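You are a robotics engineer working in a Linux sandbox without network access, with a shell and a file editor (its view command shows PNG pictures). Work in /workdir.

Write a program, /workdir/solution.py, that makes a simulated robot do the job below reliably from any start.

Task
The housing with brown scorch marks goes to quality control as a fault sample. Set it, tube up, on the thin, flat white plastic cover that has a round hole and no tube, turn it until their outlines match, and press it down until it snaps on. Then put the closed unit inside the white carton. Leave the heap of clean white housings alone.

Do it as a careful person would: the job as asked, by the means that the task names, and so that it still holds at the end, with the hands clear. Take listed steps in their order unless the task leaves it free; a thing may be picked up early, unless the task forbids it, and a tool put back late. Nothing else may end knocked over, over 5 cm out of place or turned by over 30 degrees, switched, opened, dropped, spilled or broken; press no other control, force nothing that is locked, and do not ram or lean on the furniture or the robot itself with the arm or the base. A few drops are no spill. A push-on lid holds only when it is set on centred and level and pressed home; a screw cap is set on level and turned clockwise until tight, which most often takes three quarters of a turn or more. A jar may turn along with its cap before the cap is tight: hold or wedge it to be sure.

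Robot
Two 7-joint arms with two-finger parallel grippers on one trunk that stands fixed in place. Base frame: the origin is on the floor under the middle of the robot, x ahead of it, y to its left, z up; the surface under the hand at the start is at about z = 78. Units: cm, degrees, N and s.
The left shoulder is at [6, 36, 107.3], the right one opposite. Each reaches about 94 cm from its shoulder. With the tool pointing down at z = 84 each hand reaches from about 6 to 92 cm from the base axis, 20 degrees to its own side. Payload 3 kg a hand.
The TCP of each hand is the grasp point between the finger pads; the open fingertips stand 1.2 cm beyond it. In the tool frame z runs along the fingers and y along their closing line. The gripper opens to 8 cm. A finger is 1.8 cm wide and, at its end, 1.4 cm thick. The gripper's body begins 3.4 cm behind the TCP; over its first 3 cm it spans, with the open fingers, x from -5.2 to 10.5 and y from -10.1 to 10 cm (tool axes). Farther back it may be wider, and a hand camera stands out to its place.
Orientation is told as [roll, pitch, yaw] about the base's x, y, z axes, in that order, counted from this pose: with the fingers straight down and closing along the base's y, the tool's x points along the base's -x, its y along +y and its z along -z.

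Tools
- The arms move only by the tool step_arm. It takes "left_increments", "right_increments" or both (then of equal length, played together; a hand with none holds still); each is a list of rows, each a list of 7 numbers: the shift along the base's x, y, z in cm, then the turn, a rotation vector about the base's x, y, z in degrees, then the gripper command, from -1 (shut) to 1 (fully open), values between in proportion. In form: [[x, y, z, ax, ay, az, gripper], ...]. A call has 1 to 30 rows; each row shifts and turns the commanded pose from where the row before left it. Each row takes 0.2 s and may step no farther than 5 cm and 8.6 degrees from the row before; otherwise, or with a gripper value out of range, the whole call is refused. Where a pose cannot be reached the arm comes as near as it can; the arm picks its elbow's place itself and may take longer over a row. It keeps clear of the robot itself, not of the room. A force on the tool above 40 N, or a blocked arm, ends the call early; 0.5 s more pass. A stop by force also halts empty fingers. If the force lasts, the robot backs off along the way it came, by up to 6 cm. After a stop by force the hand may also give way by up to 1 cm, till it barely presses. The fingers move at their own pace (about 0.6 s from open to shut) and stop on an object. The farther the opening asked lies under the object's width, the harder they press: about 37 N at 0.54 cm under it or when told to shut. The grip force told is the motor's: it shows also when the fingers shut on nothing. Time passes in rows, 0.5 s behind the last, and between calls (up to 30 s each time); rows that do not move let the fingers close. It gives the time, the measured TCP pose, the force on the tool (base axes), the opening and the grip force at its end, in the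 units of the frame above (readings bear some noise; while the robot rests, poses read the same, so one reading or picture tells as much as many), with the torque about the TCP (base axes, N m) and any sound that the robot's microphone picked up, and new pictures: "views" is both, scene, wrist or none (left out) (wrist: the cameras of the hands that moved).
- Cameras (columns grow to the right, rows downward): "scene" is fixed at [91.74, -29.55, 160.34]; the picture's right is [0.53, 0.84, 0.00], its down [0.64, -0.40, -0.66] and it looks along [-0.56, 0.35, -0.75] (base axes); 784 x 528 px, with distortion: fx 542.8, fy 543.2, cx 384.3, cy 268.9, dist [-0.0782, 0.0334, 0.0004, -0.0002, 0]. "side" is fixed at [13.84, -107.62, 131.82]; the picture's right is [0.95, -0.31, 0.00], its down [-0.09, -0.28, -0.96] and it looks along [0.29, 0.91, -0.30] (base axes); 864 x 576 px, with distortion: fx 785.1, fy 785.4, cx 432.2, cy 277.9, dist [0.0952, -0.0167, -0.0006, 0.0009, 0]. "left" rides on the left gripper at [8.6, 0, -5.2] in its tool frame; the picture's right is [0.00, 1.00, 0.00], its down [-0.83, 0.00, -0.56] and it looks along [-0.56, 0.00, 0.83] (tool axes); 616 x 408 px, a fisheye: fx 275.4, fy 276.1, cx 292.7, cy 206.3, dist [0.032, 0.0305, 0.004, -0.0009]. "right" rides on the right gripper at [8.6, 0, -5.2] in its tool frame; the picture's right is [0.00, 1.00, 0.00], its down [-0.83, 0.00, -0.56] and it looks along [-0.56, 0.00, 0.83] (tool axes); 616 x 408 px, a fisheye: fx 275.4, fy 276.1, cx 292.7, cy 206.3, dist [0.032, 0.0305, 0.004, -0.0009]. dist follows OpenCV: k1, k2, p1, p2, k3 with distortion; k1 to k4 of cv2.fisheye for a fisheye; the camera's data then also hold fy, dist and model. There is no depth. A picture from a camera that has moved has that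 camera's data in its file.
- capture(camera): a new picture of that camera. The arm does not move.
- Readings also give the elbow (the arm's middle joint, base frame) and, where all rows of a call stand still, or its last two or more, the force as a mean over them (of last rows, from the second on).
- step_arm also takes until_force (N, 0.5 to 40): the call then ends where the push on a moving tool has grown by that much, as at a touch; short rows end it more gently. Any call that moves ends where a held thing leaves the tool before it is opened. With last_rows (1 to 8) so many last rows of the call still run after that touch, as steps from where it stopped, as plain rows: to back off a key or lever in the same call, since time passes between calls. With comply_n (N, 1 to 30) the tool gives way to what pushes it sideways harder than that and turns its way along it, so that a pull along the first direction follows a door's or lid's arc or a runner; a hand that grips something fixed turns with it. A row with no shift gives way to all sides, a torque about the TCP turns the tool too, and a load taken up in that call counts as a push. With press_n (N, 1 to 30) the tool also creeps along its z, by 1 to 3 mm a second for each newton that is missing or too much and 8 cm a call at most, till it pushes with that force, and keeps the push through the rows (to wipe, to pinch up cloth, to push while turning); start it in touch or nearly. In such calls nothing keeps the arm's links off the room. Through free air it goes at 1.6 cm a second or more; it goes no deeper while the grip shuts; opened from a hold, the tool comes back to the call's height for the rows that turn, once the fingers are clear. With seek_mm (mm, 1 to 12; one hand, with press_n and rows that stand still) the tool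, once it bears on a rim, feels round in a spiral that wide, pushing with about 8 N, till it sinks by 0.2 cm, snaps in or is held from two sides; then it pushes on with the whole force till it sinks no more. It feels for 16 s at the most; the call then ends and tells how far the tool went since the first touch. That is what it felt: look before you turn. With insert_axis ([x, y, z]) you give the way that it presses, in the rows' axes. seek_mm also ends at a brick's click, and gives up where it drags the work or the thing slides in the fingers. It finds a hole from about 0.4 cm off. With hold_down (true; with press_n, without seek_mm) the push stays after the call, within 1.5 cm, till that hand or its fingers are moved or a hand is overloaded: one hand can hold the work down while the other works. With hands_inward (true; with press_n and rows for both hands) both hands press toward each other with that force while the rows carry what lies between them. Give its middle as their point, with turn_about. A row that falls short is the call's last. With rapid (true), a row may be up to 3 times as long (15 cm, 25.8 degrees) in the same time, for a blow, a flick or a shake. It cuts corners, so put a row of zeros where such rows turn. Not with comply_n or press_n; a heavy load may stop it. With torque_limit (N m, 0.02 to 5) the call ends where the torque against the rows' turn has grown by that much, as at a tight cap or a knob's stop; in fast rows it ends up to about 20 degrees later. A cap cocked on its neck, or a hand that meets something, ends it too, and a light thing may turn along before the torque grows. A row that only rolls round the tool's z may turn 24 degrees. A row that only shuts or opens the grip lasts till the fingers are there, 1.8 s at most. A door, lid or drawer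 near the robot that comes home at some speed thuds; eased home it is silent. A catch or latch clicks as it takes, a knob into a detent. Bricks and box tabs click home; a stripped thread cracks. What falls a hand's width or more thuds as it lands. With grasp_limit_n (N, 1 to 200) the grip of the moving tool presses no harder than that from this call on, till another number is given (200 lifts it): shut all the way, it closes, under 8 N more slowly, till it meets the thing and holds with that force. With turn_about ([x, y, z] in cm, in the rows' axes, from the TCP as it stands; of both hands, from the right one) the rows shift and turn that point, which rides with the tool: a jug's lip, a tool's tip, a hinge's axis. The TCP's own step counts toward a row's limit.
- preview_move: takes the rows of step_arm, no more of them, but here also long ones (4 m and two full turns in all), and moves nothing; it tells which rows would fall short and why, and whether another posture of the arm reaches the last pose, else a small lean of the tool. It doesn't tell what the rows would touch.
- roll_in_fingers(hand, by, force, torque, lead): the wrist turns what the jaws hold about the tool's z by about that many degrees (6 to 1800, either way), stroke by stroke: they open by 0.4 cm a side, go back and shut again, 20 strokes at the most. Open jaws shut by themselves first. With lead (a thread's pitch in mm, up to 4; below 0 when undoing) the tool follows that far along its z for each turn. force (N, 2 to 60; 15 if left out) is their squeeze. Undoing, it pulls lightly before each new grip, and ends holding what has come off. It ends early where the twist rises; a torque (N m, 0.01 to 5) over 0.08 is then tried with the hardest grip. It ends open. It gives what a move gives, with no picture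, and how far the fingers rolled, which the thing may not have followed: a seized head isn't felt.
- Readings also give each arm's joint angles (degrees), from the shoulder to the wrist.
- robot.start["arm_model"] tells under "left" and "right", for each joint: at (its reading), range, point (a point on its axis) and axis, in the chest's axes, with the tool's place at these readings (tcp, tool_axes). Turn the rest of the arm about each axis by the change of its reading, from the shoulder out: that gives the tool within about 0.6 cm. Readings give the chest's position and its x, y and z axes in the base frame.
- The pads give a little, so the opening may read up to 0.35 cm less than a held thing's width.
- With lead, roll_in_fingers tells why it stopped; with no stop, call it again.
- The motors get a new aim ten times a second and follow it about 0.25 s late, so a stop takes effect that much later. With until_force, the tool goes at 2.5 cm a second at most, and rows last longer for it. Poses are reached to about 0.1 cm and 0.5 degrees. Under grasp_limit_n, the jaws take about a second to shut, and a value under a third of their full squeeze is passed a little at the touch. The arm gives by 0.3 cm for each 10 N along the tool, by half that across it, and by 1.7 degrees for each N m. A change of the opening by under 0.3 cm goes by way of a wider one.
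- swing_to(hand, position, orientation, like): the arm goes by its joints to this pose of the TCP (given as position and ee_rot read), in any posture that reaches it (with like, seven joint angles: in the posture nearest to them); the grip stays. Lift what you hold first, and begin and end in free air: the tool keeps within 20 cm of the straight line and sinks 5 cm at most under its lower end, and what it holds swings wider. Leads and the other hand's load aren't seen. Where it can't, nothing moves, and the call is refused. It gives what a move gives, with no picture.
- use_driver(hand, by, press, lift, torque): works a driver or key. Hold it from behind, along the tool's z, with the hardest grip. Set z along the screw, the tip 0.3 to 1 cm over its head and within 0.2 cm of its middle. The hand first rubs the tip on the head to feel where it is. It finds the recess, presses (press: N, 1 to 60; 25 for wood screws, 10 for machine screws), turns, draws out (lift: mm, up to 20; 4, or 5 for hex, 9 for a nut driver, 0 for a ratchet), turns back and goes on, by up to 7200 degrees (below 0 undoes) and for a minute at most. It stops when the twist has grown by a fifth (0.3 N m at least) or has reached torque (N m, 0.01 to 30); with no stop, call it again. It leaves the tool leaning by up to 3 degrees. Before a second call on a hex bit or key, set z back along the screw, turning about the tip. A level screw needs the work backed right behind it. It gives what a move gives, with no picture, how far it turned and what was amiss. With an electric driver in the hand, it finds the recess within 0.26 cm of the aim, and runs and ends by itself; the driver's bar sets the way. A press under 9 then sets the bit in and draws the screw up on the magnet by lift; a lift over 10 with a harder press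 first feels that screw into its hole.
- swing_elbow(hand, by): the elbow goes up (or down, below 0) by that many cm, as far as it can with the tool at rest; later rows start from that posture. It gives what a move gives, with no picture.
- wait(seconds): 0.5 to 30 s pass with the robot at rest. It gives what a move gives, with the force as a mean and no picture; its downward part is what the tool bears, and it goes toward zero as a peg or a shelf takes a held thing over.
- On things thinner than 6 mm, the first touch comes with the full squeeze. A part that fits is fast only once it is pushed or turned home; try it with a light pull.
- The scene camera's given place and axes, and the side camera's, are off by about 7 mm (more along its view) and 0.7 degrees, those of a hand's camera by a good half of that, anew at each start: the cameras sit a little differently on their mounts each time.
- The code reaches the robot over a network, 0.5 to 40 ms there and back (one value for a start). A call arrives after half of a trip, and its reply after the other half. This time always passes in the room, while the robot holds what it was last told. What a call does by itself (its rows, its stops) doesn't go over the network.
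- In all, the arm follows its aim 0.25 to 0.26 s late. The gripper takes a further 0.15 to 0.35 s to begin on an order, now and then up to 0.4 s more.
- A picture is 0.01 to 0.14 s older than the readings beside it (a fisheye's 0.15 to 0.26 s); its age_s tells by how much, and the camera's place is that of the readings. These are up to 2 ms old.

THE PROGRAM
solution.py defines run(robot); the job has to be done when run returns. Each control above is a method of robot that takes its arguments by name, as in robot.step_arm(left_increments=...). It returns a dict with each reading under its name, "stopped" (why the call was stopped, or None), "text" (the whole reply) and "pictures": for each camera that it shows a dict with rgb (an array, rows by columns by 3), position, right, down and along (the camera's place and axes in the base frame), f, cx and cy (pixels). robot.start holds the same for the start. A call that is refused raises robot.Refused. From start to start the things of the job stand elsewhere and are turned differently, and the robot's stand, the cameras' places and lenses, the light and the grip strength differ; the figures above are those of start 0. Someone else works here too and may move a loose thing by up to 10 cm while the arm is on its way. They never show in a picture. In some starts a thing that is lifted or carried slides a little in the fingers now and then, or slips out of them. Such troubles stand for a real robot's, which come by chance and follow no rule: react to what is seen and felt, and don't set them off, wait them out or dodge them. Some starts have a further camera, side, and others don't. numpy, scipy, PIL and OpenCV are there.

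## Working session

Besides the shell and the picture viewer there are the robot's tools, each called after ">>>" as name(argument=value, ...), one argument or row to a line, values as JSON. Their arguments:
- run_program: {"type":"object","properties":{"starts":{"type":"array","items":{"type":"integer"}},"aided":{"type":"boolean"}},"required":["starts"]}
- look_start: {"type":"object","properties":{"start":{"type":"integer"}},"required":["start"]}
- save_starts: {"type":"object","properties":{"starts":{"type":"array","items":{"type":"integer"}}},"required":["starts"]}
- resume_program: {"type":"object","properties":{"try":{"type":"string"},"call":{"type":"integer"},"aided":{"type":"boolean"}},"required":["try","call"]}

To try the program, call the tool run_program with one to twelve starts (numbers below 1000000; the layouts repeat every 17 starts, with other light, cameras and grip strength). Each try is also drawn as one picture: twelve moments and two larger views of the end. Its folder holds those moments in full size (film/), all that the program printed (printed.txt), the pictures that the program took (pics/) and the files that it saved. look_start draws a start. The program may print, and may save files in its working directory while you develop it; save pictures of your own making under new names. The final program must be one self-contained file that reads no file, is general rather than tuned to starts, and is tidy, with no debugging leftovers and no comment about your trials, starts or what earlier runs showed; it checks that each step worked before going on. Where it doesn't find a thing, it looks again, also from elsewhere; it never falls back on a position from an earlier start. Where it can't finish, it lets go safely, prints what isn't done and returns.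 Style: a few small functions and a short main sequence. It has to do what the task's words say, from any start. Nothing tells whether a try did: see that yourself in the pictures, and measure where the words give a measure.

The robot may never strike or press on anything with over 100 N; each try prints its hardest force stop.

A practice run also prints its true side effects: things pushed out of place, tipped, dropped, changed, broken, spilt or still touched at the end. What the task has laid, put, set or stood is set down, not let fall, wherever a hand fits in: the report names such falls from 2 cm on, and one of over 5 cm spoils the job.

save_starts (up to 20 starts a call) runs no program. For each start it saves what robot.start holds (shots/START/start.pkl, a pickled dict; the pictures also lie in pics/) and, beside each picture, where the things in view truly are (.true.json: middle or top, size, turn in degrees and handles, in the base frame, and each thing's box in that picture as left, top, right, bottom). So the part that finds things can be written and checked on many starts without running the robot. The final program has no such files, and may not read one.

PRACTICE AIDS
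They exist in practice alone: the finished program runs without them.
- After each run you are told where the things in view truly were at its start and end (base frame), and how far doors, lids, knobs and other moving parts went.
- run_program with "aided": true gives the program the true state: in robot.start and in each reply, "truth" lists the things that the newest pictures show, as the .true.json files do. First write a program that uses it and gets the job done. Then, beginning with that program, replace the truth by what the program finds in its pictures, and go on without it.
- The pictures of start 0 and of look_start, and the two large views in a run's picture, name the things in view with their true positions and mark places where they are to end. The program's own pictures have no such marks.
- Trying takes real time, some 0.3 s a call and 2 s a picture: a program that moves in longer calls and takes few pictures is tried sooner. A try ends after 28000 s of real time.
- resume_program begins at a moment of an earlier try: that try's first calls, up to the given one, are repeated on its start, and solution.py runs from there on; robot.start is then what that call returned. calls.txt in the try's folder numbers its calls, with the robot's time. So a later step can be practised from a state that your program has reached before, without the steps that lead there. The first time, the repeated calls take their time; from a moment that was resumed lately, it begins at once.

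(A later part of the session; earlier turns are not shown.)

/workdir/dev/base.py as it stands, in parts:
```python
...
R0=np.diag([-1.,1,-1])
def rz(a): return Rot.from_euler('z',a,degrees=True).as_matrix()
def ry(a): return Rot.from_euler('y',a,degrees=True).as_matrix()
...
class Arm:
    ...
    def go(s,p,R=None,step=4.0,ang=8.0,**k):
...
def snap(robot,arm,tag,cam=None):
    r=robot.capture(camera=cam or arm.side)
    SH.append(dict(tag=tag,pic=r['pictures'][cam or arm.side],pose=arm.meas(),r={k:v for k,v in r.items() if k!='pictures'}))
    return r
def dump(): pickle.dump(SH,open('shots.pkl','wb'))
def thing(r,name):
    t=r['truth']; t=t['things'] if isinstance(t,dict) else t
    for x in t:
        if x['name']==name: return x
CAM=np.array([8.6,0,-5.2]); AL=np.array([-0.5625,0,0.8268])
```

View /tmp/cover.png

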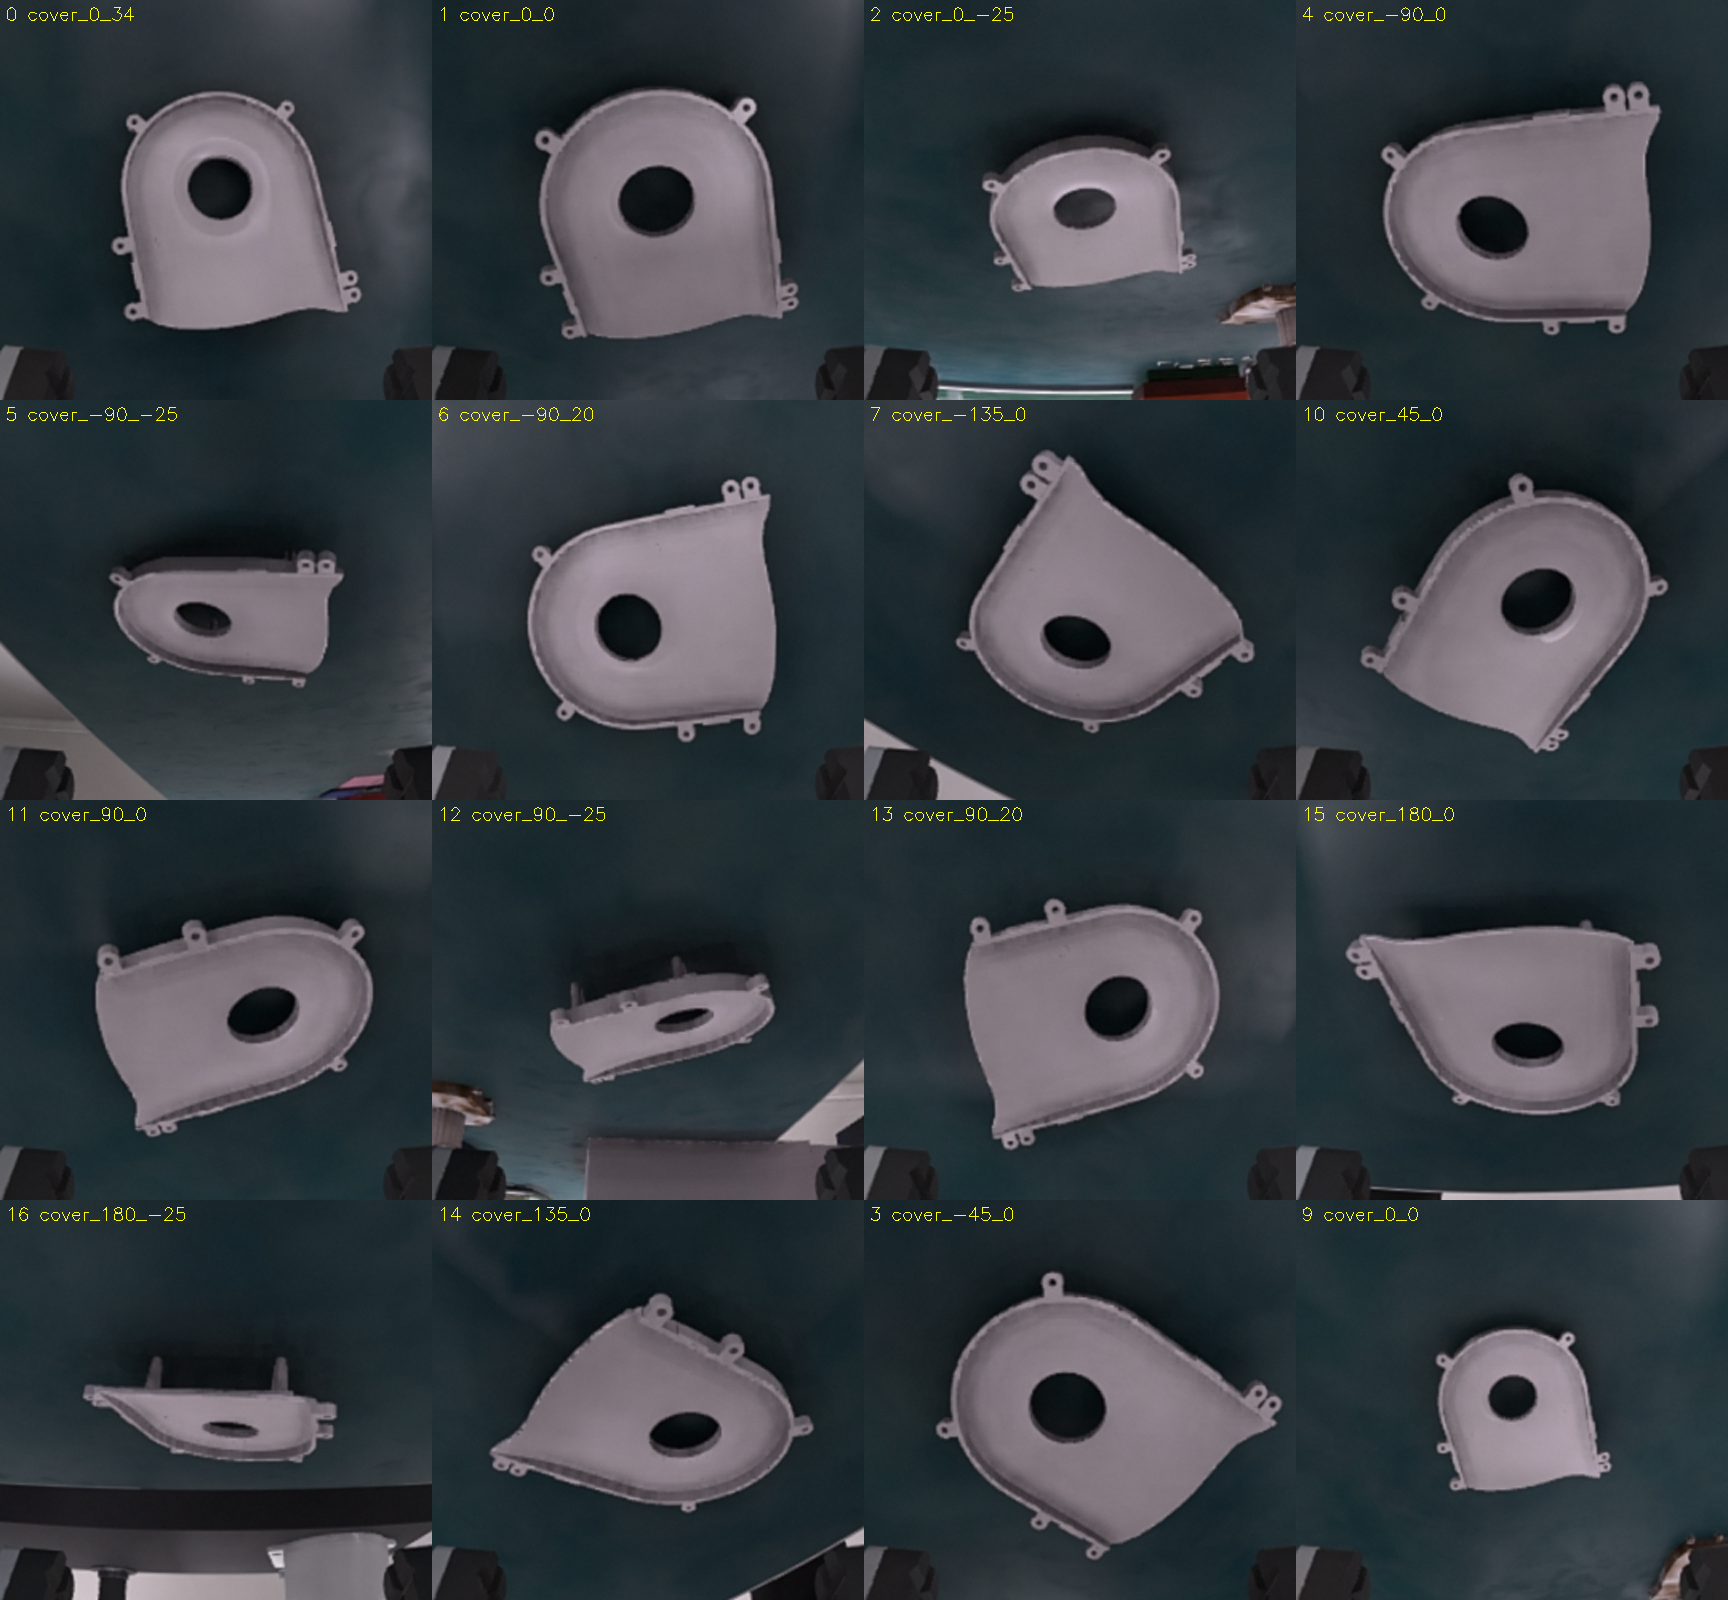

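View /tmp/housing.png

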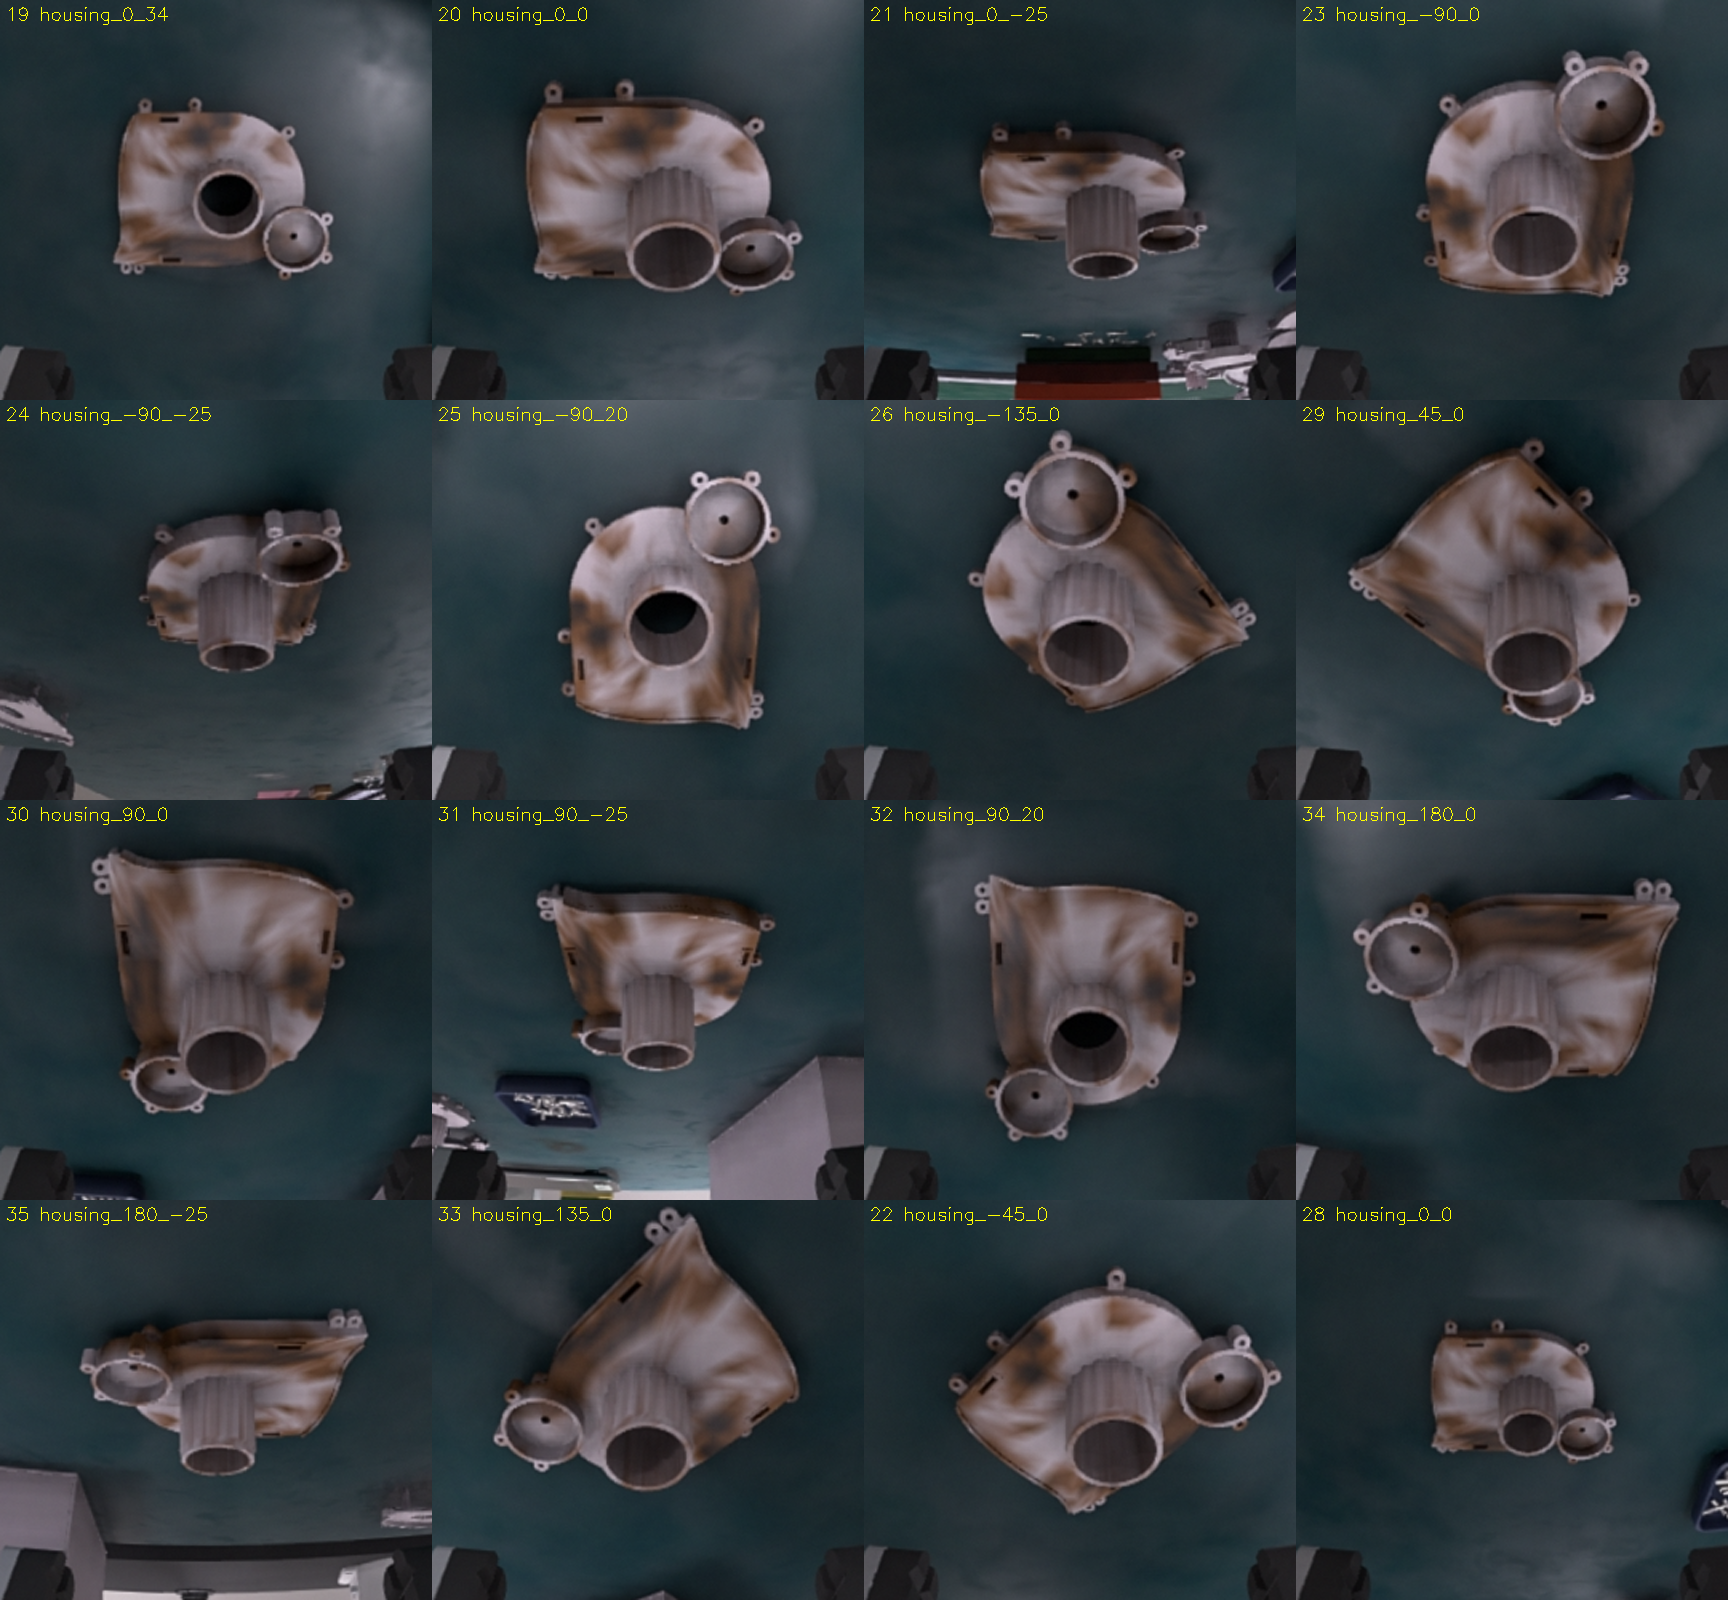

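```bash
cd /workdir; cat > dev/cam.py <<'EOF'
import numpy as np, cv2, pickle
from scipy.spatial.transform import Rotation as Rot
def axes(p,he=None):
    R=np.array([p['right'],p['down'],p['along']],float).T
    U,_,V=np.linalg.svd(R); R=U@V
    t=np.array(p['position'],float)
    if he is not None:
        t=t+R@he[:3]; R=R@Rot.from_rotvec(he[3:6]).as_matrix()
    return R,t
def lens(p,q):
    q=np.atleast_2d(q); k=p['dist']
    if p['model']=='fisheye':
        r=np.hypot(q[:,0],q[:,1])+1e-12; th=np.arctan2(r,q[:,2]); t2=th*th
        d=th*(1+t2*(k[0]+t2*(k[1]+t2*(k[2]+t2*k[3]))))/r
        x,y=q[:,0]*d,q[:,1]*d
    else:
        a,b=q[:,0]/q[:,2],q[:,1]/q[:,2]; r2=a*a+b*b; g=1+r2*(k[0]+r2*(k[1]+r2*k[4]))
        x=a*g+2*k[2]*a*b+k[3]*(r2+2*a*a); y=b*g+k[2]*(r2+2*b*b)+2*k[3]*a*b
    return np.stack([p['f']*x+p['cx'],p['fy']*y+p['cy']],1)
def proj(p,X,he=None):
    R,t=axes(p,he); return lens(p,(np.atleast_2d(X)-t)@R)
def rays(p,uv,he=None):
    uv=np.atleast_2d(uv).astype(float); K=np.array([[p['f'],0,p['cx']],[0,p['fy'],p['cy']],[0,0,1]])
    if p['model']=='fisheye': n=cv2.fisheye.undistortPoints(uv[None],K,np.array(p['dist']))[0]
    else: n=cv2.undistortPoints(uv[None],K,np.array(p['dist'])).reshape(-1,2)
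    R,t=axes(p,he); d=np.c_[n,np.ones(len(n))]@R.T
    return t,d/np.linalg.norm(d,axis=1)[:,None]
EOF
cat > dev/ba.py <<'EOF'
import sys; sys.path.insert(0,'dev')
from cam import *
from scipy.optimize import least_squares
from scipy import ndimage as ni
S=pickle.load(open('runs/003_start0/shots.pkl','rb'))
man={0:((0,0),dict(cA=(134,123),cB=(287,107),cC=(120,246),cD=(132,312),cE=(351,278),cF=(353,295))),
1:((432,0),dict(cA=(544,140),cB=(746,107),cC=(547,277),cD=(570,331),cE=(790,290),cF=(789,303))),
4:((1296,0),dict(cB=(1390,155),cA=(1430,303),cC=(1551,328),cD=(1617,327),cE=(1614,97),cF=(1638,95))),
6:((432,400),dict(cB=(541,554),cA=(565,713),cC=(686,734),cD=(752,727),cE=(730,489),cF=(751,486))),
13:((864,800),dict(cA=(1191,918),cB=(1196,1071),cC=(1054,909),cD=(980,928),cE=(1027,1138),cF=(1010,1142))),
19:((0,0),dict(hD=(145,105),hC=(195,104),hA=(289,132),hE=(139,268),hF=(126,268),hH=(293,236),hG1=(327,218),hG2=(327,258),hG3=(285,274))),
25:((432,400),dict(hA=(593,525),hC=(564,636),hD=(568,689),hE=(757,699),hF=(756,712),hH=(723,520),hG1=(699,479),hG2=(753,479),hG3=(774,535))),
32:((864,800),dict(hF=(982,890),hE=(982,906),hD=(1191,918),hC=(1189,978),hA=(1152,1081),hH=(1035,1095),hG3=(992,1092),hG2=(1013,1135),hG1=(1061,1134)))}
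obs=[]
for i,(o,d) in man.items():
    for n,(X,Y) in d.items(): obs.append((i,n,np.array([(X-o[0]+.5)/1.6-.5+158,(Y-o[1]+.5)/1.6-.5+81])))
names=sorted({n for _,n,_ in obs})
def solve(obs,x0=None):
    if x0 is None: x0=np.r_[np.zeros(6),np.concatenate([[53,-20,79] if n[0]=='c' else [68,-5,79] for n in names])]
    def f(x):
        X=x[6:].reshape(-1,3)
        return np.r_[np.concatenate([proj(S[i]['pic'],X[names.index(n)],x[:6])[0]-uv for i,n,uv in obs]),x[:3]*0.3,x[3:6]*10]
    r=least_squares(f,x0,loss='soft_l1',f_scale=0.3)
    return r.x,r.fun[:-6].reshape(-1,2)
x,res=solve(obs); print(x[:3],np.degrees(x[3:6]),res.std())
def refine(i,uv):
    g=S[i]['pic']['rgb'].astype(float).mean(2)
    L=ni.gaussian_laplace(g,1.2)
    gy,gx=np.mgrid[-2:2.01:.1,-2:2.01:.1]
    v=ni.map_coordinates(L,[uv[1]+gy,uv[0]+gx],order=3)
    k=np.unravel_index(v.argmax(),v.shape)
    if min(k)==0 or max(k)==40 or v.max()<6: return None
    return uv+np.array([gx[k],gy[k]])
for it in range(2):
    obs=[]
    for i,s in enumerate(S):
        pitch=int(s['tag'].split('_')[2])
        if pitch<0: continue
        for j,n in enumerate(names):
            if n[0]!=s['tag'][0]: continue
            u=refine(i,proj(s['pic'],x[6:].reshape(-1,3)[j],x[:6])[0])
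            if u is not None: obs.append((i,n,u))
    x,res=solve(obs,x); print(len(obs),x[:3],np.degrees(x[3:6]),res.std(),np.median(np.abs(res)))
X=x[6:].reshape(-1,3)
for n,p in zip(names,X): print(n,p.round(3))
for i in range(len(S)):
    m=[k for k,o in enumerate(obs) if o[0]==i]
    if m: print(i,S[i]['tag'],len(m),np.median(res[m],0).round(2),end=' | ')
pickle.dump((x[:6],dict(zip(names,X))),open('dev/ba.pkl','wb'))
C=np.array([X[names.index('c'+k)] for k in 'ABCDEF']); u,s,v=np.linalg.svd(C-C.mean(0)); print('\n',s,v[2],np.degrees(np.arccos(abs(v[2,2]))))
C=np.array([X[names.index('c'+k)] for k in 'ACDEF']);H=np.array([X[names.index('h'+k)] for k in 'ACDEF'])
r,e=Rot.align_vectors(C-C.mean(0),H-H.mean(0)); print(r.as_euler('xyz',degrees=True),e,(r.apply(H-H.mean(0))-(C-C.mean(0))).round(3))
EOF
python3 dev/ba.py
```

```text
[-0.30311678 -0.82209173  0.69418041] [3.58485752e+02 8.35757567e-01 2.19213875e-01] 1.0792121507071135
143 [-0.32098205 -0.70850982  0.35585   ] [3.58970265e+02 7.52811088e-01 1.98938639e-01] 0.8030125973738889 0.4636974098764881
153 [-0.32616338 -0.65170721  0.31415288] [3.59171278e+02 7.09149801e-01 1.77225258e-01] 0.7798647960517413 0.49154499492709647
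cA [ 50.374 -22.834  79.589]
cB [ 49.784 -17.794  78.905]
cC [ 54.27  -23.101  80.385]
cD [ 56.24  -22.671  80.745]
cE [ 55.372 -15.827  79.824]
cF [ 55.907 -15.715  79.915]
hA [65.644 -2.531 78.356]
hC [64.546 -6.354 78.284]
hD [64.531 -8.382 78.304]
hE [71.487 -8.828 78.363]
hF [71.493 -9.375 78.353]
hG1 [68.982 -1.068 79.508]
hG2 [70.64  -1.094 79.657]
hG3 [71.288 -2.667 79.507]
hH [69.836 -2.245 78.906]
0 cover_0_34 1 [-1.97 -0.09] | 1 cover_0_0 6 [ 0.13 -0.91] | 3 cover_-45_0 2 [-0.01  1.47] | 4 cover_-90_0 6 [0.8  0.14] | 7 cover_-135_0 2 [-0.44  0.07] | 8 cover_-60_0 6 [-0.04 -0.28] | 9 cover_0_0 5 [-1.03 -0.64] | 10 cover_45_0 6 [ 0.37 -0.09] | 11 cover_90_0 5 [-0.49  0.42] | 13 cover_90_20 6 [ 0.79 -0.26] | 14 cover_135_0 5 [-1.28  0.71] | 15 cover_180_0 6 [ 0.66 -0.  ] | 17 cover_90_0 5 [-1.33 -0.95] | 18 cover_0_0 6 [0.39 0.25] | 19 housing_0_34 8 [-0.97  0.73] | 20 housing_0_0 1 [ 0.18 -0.5 ] | 22 housing_-45_0 1 [-1.01  0.26] | 23 housing_-90_0 5 [1.01 0.08] | 25 housing_-90_20 9 [-0.33 -1.14] | 26 housing_-135_0 6 [-0.13 -0.04] | 27 housing_-60_0 4 [-0.37  0.59] | 28 housing_0_0 6 [0.06 0.76] | 29 housing_45_0 8 [-0.26  0.43] | 30 housing_90_0 8 [ 0.16 -0.74] | 32 housing_90_20 9 [0.93 0.07] | 33 housing_135_0 7 [-0.32  0.11] | 34 housing_180_0 1 [ 1.88 -0.26] | 36 housing_90_0 7 [-0.5   0.24] | 37 housing_0_0 6 [ 0.22 -0.64] | 
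 [8.22802211 6.31520237 0.01371542] [-0.19610205  0.10659422  0.97477262] 12.897067959767462
[-10.35703588   8.81572492 100.67037452] 0.03326120276972683 [[ 0.013  0.01   0.006]
 [ 0.008  0.003 -0.013]
 [-0.012 -0.014  0.009]
 [-0.    -0.004  0.001]
 [-0.008  0.004 -0.004]]
```

```bash
cd /workdir; cat > dev/e2.py <<'EOF'
def run(robot):
    A=Arm(robot,'right')
    c=np.array(thing(robot.start,'plastic cover')['centre']); h=np.array(thing(robot.start,'scorched housing')['centre'])
    L=Arm(robot,'left'); L.go([45,45,115])
    for nm,o in (('cover',c),('housing',h)):
        A.go([*o[:2],95],R0)
        for yaw,pitch,d in [(0,34,15),(0,0,13),(0,-25,16),(-45,0,13),(-90,0,13),(-90,-25,16),(-90,20,14),(-110,0,13),(-60,0,15),(0,0,20),(45,0,13),(90,0,13),(90,-25,16),(90,20,14),(135,0,13),(180,0,13),(180,-25,16),(90,0,16),(0,0,16)]:
            R=rz(yaw)@ry(pitch)@R0
            p=o-R@(AL*d+CAM)
            if p[2]<84: p[2]=84
            r0=A.go(p,R)
            A.r=r=robot.wait(seconds=1.0)
            snap(robot,A,f'{nm}_{yaw}_{pitch}')
            print(nm,yaw,pitch,np.round(np.array(r0['right_position'])-r['right_position'],2),np.round(np.array(r0['right_ee_rot'])-r['right_ee_rot'],2), np.round(r['right_position']-p,2))
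    dump()
EOF
cat dev/base.py dev/e2.py > solution.py
```

```text
(no output)
```

>>> run_program(
  starts=[0],
  aided=true,
)

```text
start 0: the program ran to its end; ended at 139 s after 117 calls; force stops 0; side effects: none; picture: runs/004_start0/film.png
truly, at the start (base frame, cm): plastic cover middle [53.3, -19.9, 78.9], turned 12.0 degrees; white carton middle [50.3, 16.2, 82.6], turned -9.0 degrees; carton top flap middle [51.9, 28.0, 89.7], turned to -6.0 degrees (shut 90.0, open -6.0); pin dish middle [75.0, 10.0, 78.7], turned -90.0 degrees; scorched housing middle [68.0, -5.3, 79.7], turned -90.0 degrees; carton side flap middle [35.2, 7.6, 82.1], turned to 14.0 degrees (shut 90.0, open 14.0); carton end flap middle [35.9, 17.6, 79.1], turned to 11.0 degrees (shut 90.0, open 12.0); plastic housing middle [86.8, 14.9, 79.7], turned -81.0 degrees; plastic housing middle [89.9, 23.2, 80.2], turned -56.0 degrees; plastic housing middle [92.5, 14.2, 81.8], turned 3.0 degrees; plastic housing middle [90.5, 6.5, 79.7], turned 30.0 degrees; bench scale tare button middle [75.4, 45.5, 79.9], slid to -0.0 (shut 0.0, open 0.2); plastic housing middle [92.3, 29.5, 79.7], turned -150.0 degrees
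truly, at the end (base frame, cm): plastic cover middle [53.3, -19.9, 78.9], turned 12.0 degrees; white carton middle [50.3, 16.2, 82.6], turned -9.0 degrees; scorched housing middle [68.0, -5.3, 79.7], turned -90.0 degrees; steel pin middle [73.4, 7.8, 78.6], turned 7.0 degrees; steel pin middle [74.3, 7.3, 78.6], turned 179.0 degrees; steel pin middle [73.8, 7.9, 78.6], turned 2.0 degrees; steel pin middle [74.8, 7.8, 78.6], turned 10.0 degrees; steel pin middle [76.5, 7.1, 78.8], turned 38.0 degrees; steel pin middle [75.1, 8.2, 78.6], turned -160.0 degrees; steel pin middle [76.5, 7.5, 78.6], turned 137.0 degrees; steel pin middle [75.3, 8.9, 78.9], turned -6.0 degrees; steel pin middle [73.6, 9.7, 78.6], turned 87.0 degrees; steel pin middle [76.7, 8.9, 78.8], turned 41.0 degrees; steel pin middle [74.9, 9.8, 78.6], turned 32.0 degrees; steel pin middle [73.3, 10.6, 78.6], turned -131.0 degrees; steel pin middle [76.4, 9.4, 78.6], turned -12.0 degrees
truly, parts that move: carton top flap turns from 90 (shut) to -6 (open) degrees: -6 at the start, -6 to -6 on the way, -6 at the end; carton side flap turns from 90 (shut) to 14 (open) degrees: 14 at the start, 14 to 14 on the way, 14 at the end; carton end flap turns from 90 (shut) to 12 (open) degrees: 11 at the start, 11 to 11 on the way, 11 at the end; bench scale tare button slides from 0 (shut) to 2 (open) mm: -0 at the start, -0 to -0 on the way, -0 at the end; press ram slides from -1 (shut) to 47 (open) mm: -0 at the start, -0 to -0 on the way, -0 at the end
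5 [0.05 0.08 0.01] [ 0.1  0.  -0.1] [-0.1  -0.07 -0.07]
cover -45 0 [-0.03  0.01 -0.02] [-0.1  0.2 -0.1] [ 0.04 -0.08 -0.05]
cover -90 0 [ 0.02 -0.03  0.  ] [ 0.1  0.  -0.3] [ 0.   -0.1  -0.07]
cover -90 -25 [ 0.   -0.01  0.  ] [ 0.  -0.1  0. ] [-0.09 -0.08  0.1 ]
cover -90 20 [-0.01  0.04  0.01] [0.1 0.1 0.1] [0.08 0.   0.03]
cover -110 0 [-0.01  0.01 -0.01] [0. 0. 0.] [-0.04 -0.02  0.06]
cover -60 0 [-0.01  0.01  0.02] [0.  0.  0.1] [ 0.05 -0.01 -0.08]
cover 0 0 [0.   0.   0.01] [0.  0.  0.3] [-0.02  0.15 -0.01]
cover 45 0 [ 0.   -0.01 -0.03] [0.  0.1 0.2] [ 0.03 -0.03  0.  ]
cover 90 0 [ 0.02 -0.05 -0.02] [ 0.  -0.1 -0.1] [0.09 0.02 0.03]
cover 90 -25 [0.03 0.04 0.04] [-0.2  0.   0.2] [-0.02 -0.2   0.08]
cover 90 20 [-0.02 -0.03 -0.02] [ 0.   0.1 -0.1] [0.01 0.05 0.01]
cover 135 0 [0.01 0.   0.05] [-0.1  0.   0.1] [-0.03 -0.04  0.03]
cover 180 0 [0.   0.01 0.01] [   0.     0.  -359.8] [-0.08 -0.11  0.05]
cover 180 -25 [ 0.01 -0.03  0.04] [0. 0. 0.] [-0.04 -0.02  0.17]
cover 90 0 [0.   0.01 0.02] [-0.1  0.  -0.1] [0.   0.03 0.05]
cover 0 0 [ 0.   -0.01 -0.01] [ 0.   0.  -0.2] [ 0.14 -0.13  0.01]
go [72.16 -5.3  85.58] stopped None [2.88 9.6 ]
housing 0 34 [0.02 0.02 0.  ] [-0.1 -0.1  0. ] [-0.94  0.13  2.72]
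housing 0 0 [-0.03  0.02  0.  ] [0.1 0.  0. ] [-0.16 -0.09  0.01]
housing 0 -25 [ 0.06  0.   -0.02] [ 0.1 -0.2 -0.1] [-0.37 -0.3  -0.09]
housing -45 0 [-0.01  0.05  0.02] [ 0.   0.1 -0.2] [-0.17 -0.26 -0.1 ]
housing -90 0 [-0.01 -0.02 -0.02] [ 0.   0.  -0.2] [-0.15 -0.23  0.02]
housing -90 -25 [ 0.01 -0.06  0.05] [ 0.  -0.1 -0.1] [-0.31 -0.22 -0.1 ]
housing -90 20 [-0.03  0.04  0.02] [0.1 0.1 0.2] [-0.14 -0.17 -0.18]
housing -110 0 [ 0.02 -0.05  0.01] [ 0.  -0.1 -0.3] [-0.2  -0.11 -0.2 ]
housing -60 0 [-0.01  0.03  0.02] [0.  0.  0.3] [-0.21 -0.31 -0.18]
housing 0 0 [0.02 0.01 0.04] [0.  0.  0.3] [-0.34 -0.31 -0.04]
housing 45 0 [-0.02  0.06  0.03] [0.  0.  0.3] [-0.22 -0.26 -0.07]
housing 90 0 [0. 0. 0.] [-0.1  0.   0. ] [-0.2  -0.2  -0.03]
housing 90 -25 [ 0.    0.01 -0.01] [0. 0. 0.] [-0.16 -0.07 -0.02]
housing 90 20 [ 0.06 -0.06  0.  ] [ 0.1  0.  -0.2] [-0.23 -0.3  -0.06]
housing 135 0 [0.   0.   0.01] [0. 0. 0.] [-0.31 -0.19  0.06]
housing 180 0 [ 0.   -0.01 -0.02] [0.  0.  0.2] [-0.17 -0.18 -0.08]
go [71.76 -5.3  86.81] stopped None [0.5  0.46]
housing 180 -25 [ 0.01 -0.03  0.04] [0. 0. 0.] [-0.34 -0.35 -0.06]
housing 90 0 [ 0.04 -0.07 -0.04] [ 0.   0.  -0.2] [ 0.19  0.28 -0.06]
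housing 0 0 [0.   0.02 0.  ] [ 0.   0.  -0.3] [ 0.14  0.15 -0.03]
```

```bash
cd /workdir; ls runs; sed -i 's#runs/003_start0/shots.pkl#runs/004_start0/shots.pkl#' dev/ba.py
python3 - <<'EOF'
import re
s=open('/workdir/dev/ba.py').read()
s=s.replace("S=pickle.load(open('runs/004_start0/shots.pkl','rb'))","S=pickle.load(open('runs/003_start0/shots.pkl','rb'))")
s=s.replace("x,res=solve(obs); print","x,res=solve(obs); x[3:6]=Rot.from_rotvec(x[3:6]).as_rotvec(); x[3:6]=Rot.from_matrix(Rot.from_rotvec(x[3:6]).as_matrix()).as_rotvec(); S=pickle.load(open('runs/004_start0/shots.pkl','rb')); print")
s=s.replace("x0=np.r_[np.zeros(6),np.concatenate([[53,-20,79] if n[0]=='c' else [68,-5,79] for n in names])]","x0=np.r_[np.zeros(6),np.concatenate([[53,-20,79] if n[0]=='c' else [68,-5,79] for n in names])]")
s=s.replace("for it in range(2)","for it in range(4)")
open('/workdir/dev/ba.py','w').write(s)
EOF
python3 dev/ba.py
```

```text
002_start0
003_start0
004_start0
[-0.30311678 -0.82209173  0.69418041] [-1.51320215e+00 -3.52781148e-03 -9.25322432e-04] 1.0792121507071135
143 [-0.26980731 -0.57674141  0.18066816] [-0.52868775 -0.27848591  0.13475412] 0.49871796734784 0.16481309370252006
202 [-0.27029324 -0.54782147  0.11598363] [-0.42201403 -0.28940548  0.08573453] 0.3411918311512609 0.1809437494467403
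201 [-0.26964144 -0.54758728  0.12018574] [-0.4201929  -0.29073856  0.09789984] 0.3183766028833872 0.19282137703714852
201 [-0.26771407 -0.54835885  0.11245382] [-0.41847214 -0.29906668  0.13228594] 0.3111507582708543 0.18777562485875876
cA [ 50.303 -22.878  79.606]
cB [ 49.721 -17.773  78.925]
cC [ 54.256 -23.156  80.425]
cD [ 56.234 -22.735  80.769]
cE [ 55.412 -15.787  79.83 ]
cF [ 55.952 -15.669  79.922]
hA [65.6   -2.426 78.315]
hC [64.482 -6.318 78.338]
hD [64.472 -8.371 78.327]
hE [71.513 -8.848 78.326]
hF [71.514 -9.406 78.322]
hG1 [69.007 -0.954 79.478]
hG2 [70.722 -1.115 79.714]
hG3 [71.34  -2.594 79.496]
hH [69.88  -2.161 78.862]
0 cover_0_34 6 [-0.05 -0.27] | 1 cover_0_0 6 [-0.19 -0.09] | 3 cover_-45_0 6 [ 0.21 -0.45] | 4 cover_-90_0 6 [0.07 0.34] | 6 cover_-90_20 6 [0.15 0.19] | 7 cover_-110_0 6 [-0.1   0.19] | 8 cover_-60_0 6 [ 0.12 -0.31] | 9 cover_0_0 6 [ 0.07 -0.  ] | 10 cover_45_0 6 [0.33 0.3 ] | 11 cover_90_0 6 [ 0.25 -0.  ] | 13 cover_90_20 6 [0.01 0.01] | 14 cover_135_0 6 [-0.15  0.18] | 15 cover_180_0 5 [ 0.18 -0.71] | 17 cover_90_0 4 [-0.14 -0.24] | 18 cover_0_0 6 [-0.19  0.06] | 19 housing_0_34 8 [ 0.14 -0.13] | 20 housing_0_0 7 [-0.29  0.07] | 22 housing_-45_0 8 [-0.22 -0.1 ] | 23 housing_-90_0 9 [ 0.4  -0.09] | 25 housing_-90_20 9 [-0.19  0.21] | 26 housing_-110_0 8 [ 0.11 -0.21] | 27 housing_-60_0 9 [-0.22  0.14] | 28 housing_0_0 5 [-0.11  0.07] | 29 housing_45_0 7 [0.3  0.09] | 30 housing_90_0 7 [-0.72 -0.01] | 32 housing_90_20 8 [0.02 0.1 ] | 33 housing_135_0 8 [-0.21  0.  ] | 34 housing_180_0 6 [0.2  0.24] | 36 housing_90_0 8 [-0.   -0.16] | 37 housing_0_0 7 [0.12 0.  ] | 
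 [8.35444109e+00 6.39470046e+00 4.41331042e-03] [ 0.19325937 -0.10891689 -0.97508355] 12.81700716830674
[ -9.66907099   8.25956851 100.68836431] 0.01848700662876879 [[ 0.001  0.009 -0.004]
 [ 0.001  0.005  0.008]
 [ 0.006 -0.003 -0.004]
 [-0.003 -0.004  0.001]
 [-0.005 -0.007 -0.001]]
```

```bash
cd /workdir; cat > dev/rect.py <<'EOF'
import sys; sys.path.insert(0,'dev')
from cam import *
S=pickle.load(open('runs/004_start0/shots.pkl','rb'))
he,L=pickle.load(open('dev/ba.pkl','rb'))
# housing frame: x = -y base
H=np.array([L['h'+k] for k in 'ACDEF']); C=np.array([L['c'+k] for k in 'ACDEF'])
Rh=Rot.from_euler('z',-90,degrees=True).as_matrix(); th=np.array([67.75,-4.55,78.0])
Lp=(H-th)@Rh; Lp[:,2]=0
r,_=Rot.align_vectors(C-C.mean(0),Lp-Lp.mean(0)); Rc=r.as_matrix(); tc=C.mean(0)-Rc@Lp.mean(0)
def rect(i,R,t,z,sc=90,x0=-5,x1=6,y0=-4.5,y1=5):
    xs=np.arange(x0,x1,1/sc); ys=np.arange(y1,y0,-1/sc)
    X,Y=np.meshgrid(xs,ys); P=np.stack([X.ravel(),Y.ravel(),np.full(X.size,z)],1)@R.T+t
    uv=proj(S[i]['pic'],P,he).astype(np.float32).reshape(*X.shape,2)
    return cv2.remap(S[i]['pic']['rgb'][:,:,::-1].copy(),uv[...,0],uv[...,1],cv2.INTER_CUBIC)
def grid(im,sc=90,x0=-5,y1=5):
    im=np.clip(im*1.5,0,255).astype(np.uint8)
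    for x in range(-5,7):
        for y in range(-4,6):
            u,v=int((x-x0)*sc),int((y1-y)*sc); cv2.drawMarker(im,(u,v),(0,255,255),0,7)
        cv2.putText(im,str(x),(int((x-x0)*sc)+2,14),0,.5,(0,255,255))
    for y in range(-4,6): cv2.putText(im,str(y),(2,int((y1-y)*sc)-2),0,.5,(0,255,255))
    return im
if __name__=='__main__':
    print(Lp, (L['cB']-tc)@Rc, Rot.from_matrix(Rc).as_euler('xyz',degrees=True),tc)
    for k in ('hG1','hG2','hG3','hH'): print(k,(L[k]-th)@Rh)
    a=np.mean([rect(i,Rc,tc,0.0) for i in (0,1,3,4,6,8,10,11,13,14)],0)
    hv=(19,20,22,23,25,26,27,29,30,32,33,34)
    b=np.mean([rect(i,Rh,th,0.33) for i in hv],0)
    c=np.mean([rect(i,Rh,th,1.5) for i in hv],0)
    d=np.mean([rect(i,Rh,th,3.4) for i in hv],0)
    cv2.imwrite('/tmp/r.png',np.vstack([np.hstack([grid(a),grid(b)]),np.hstack([grid(c),grid(d)])]))
EOF
python3 dev/rect.py
```

```text
[[-2.12431011 -2.15024734  0.        ]
 [ 1.76767668 -3.26844882  0.        ]
 [ 3.8205352  -3.27838284  0.        ]
 [ 4.29835524  3.76339891  0.        ]
 [ 4.8560532   3.76358476  0.        ]] [-1.74629446  3.01034378  0.00582178] [-8.47541942 -9.69813916 12.11004791] [ 51.95626628 -20.33927237  79.65125256]
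hG1 [-3.59631202  1.25693323  1.47792209]
hG2 [-3.4350309   2.97194617  1.71391143]
hG3 [-1.95558984  3.59039878  1.49554272]
hH [-2.3888471   2.12957378  0.86248129]
```

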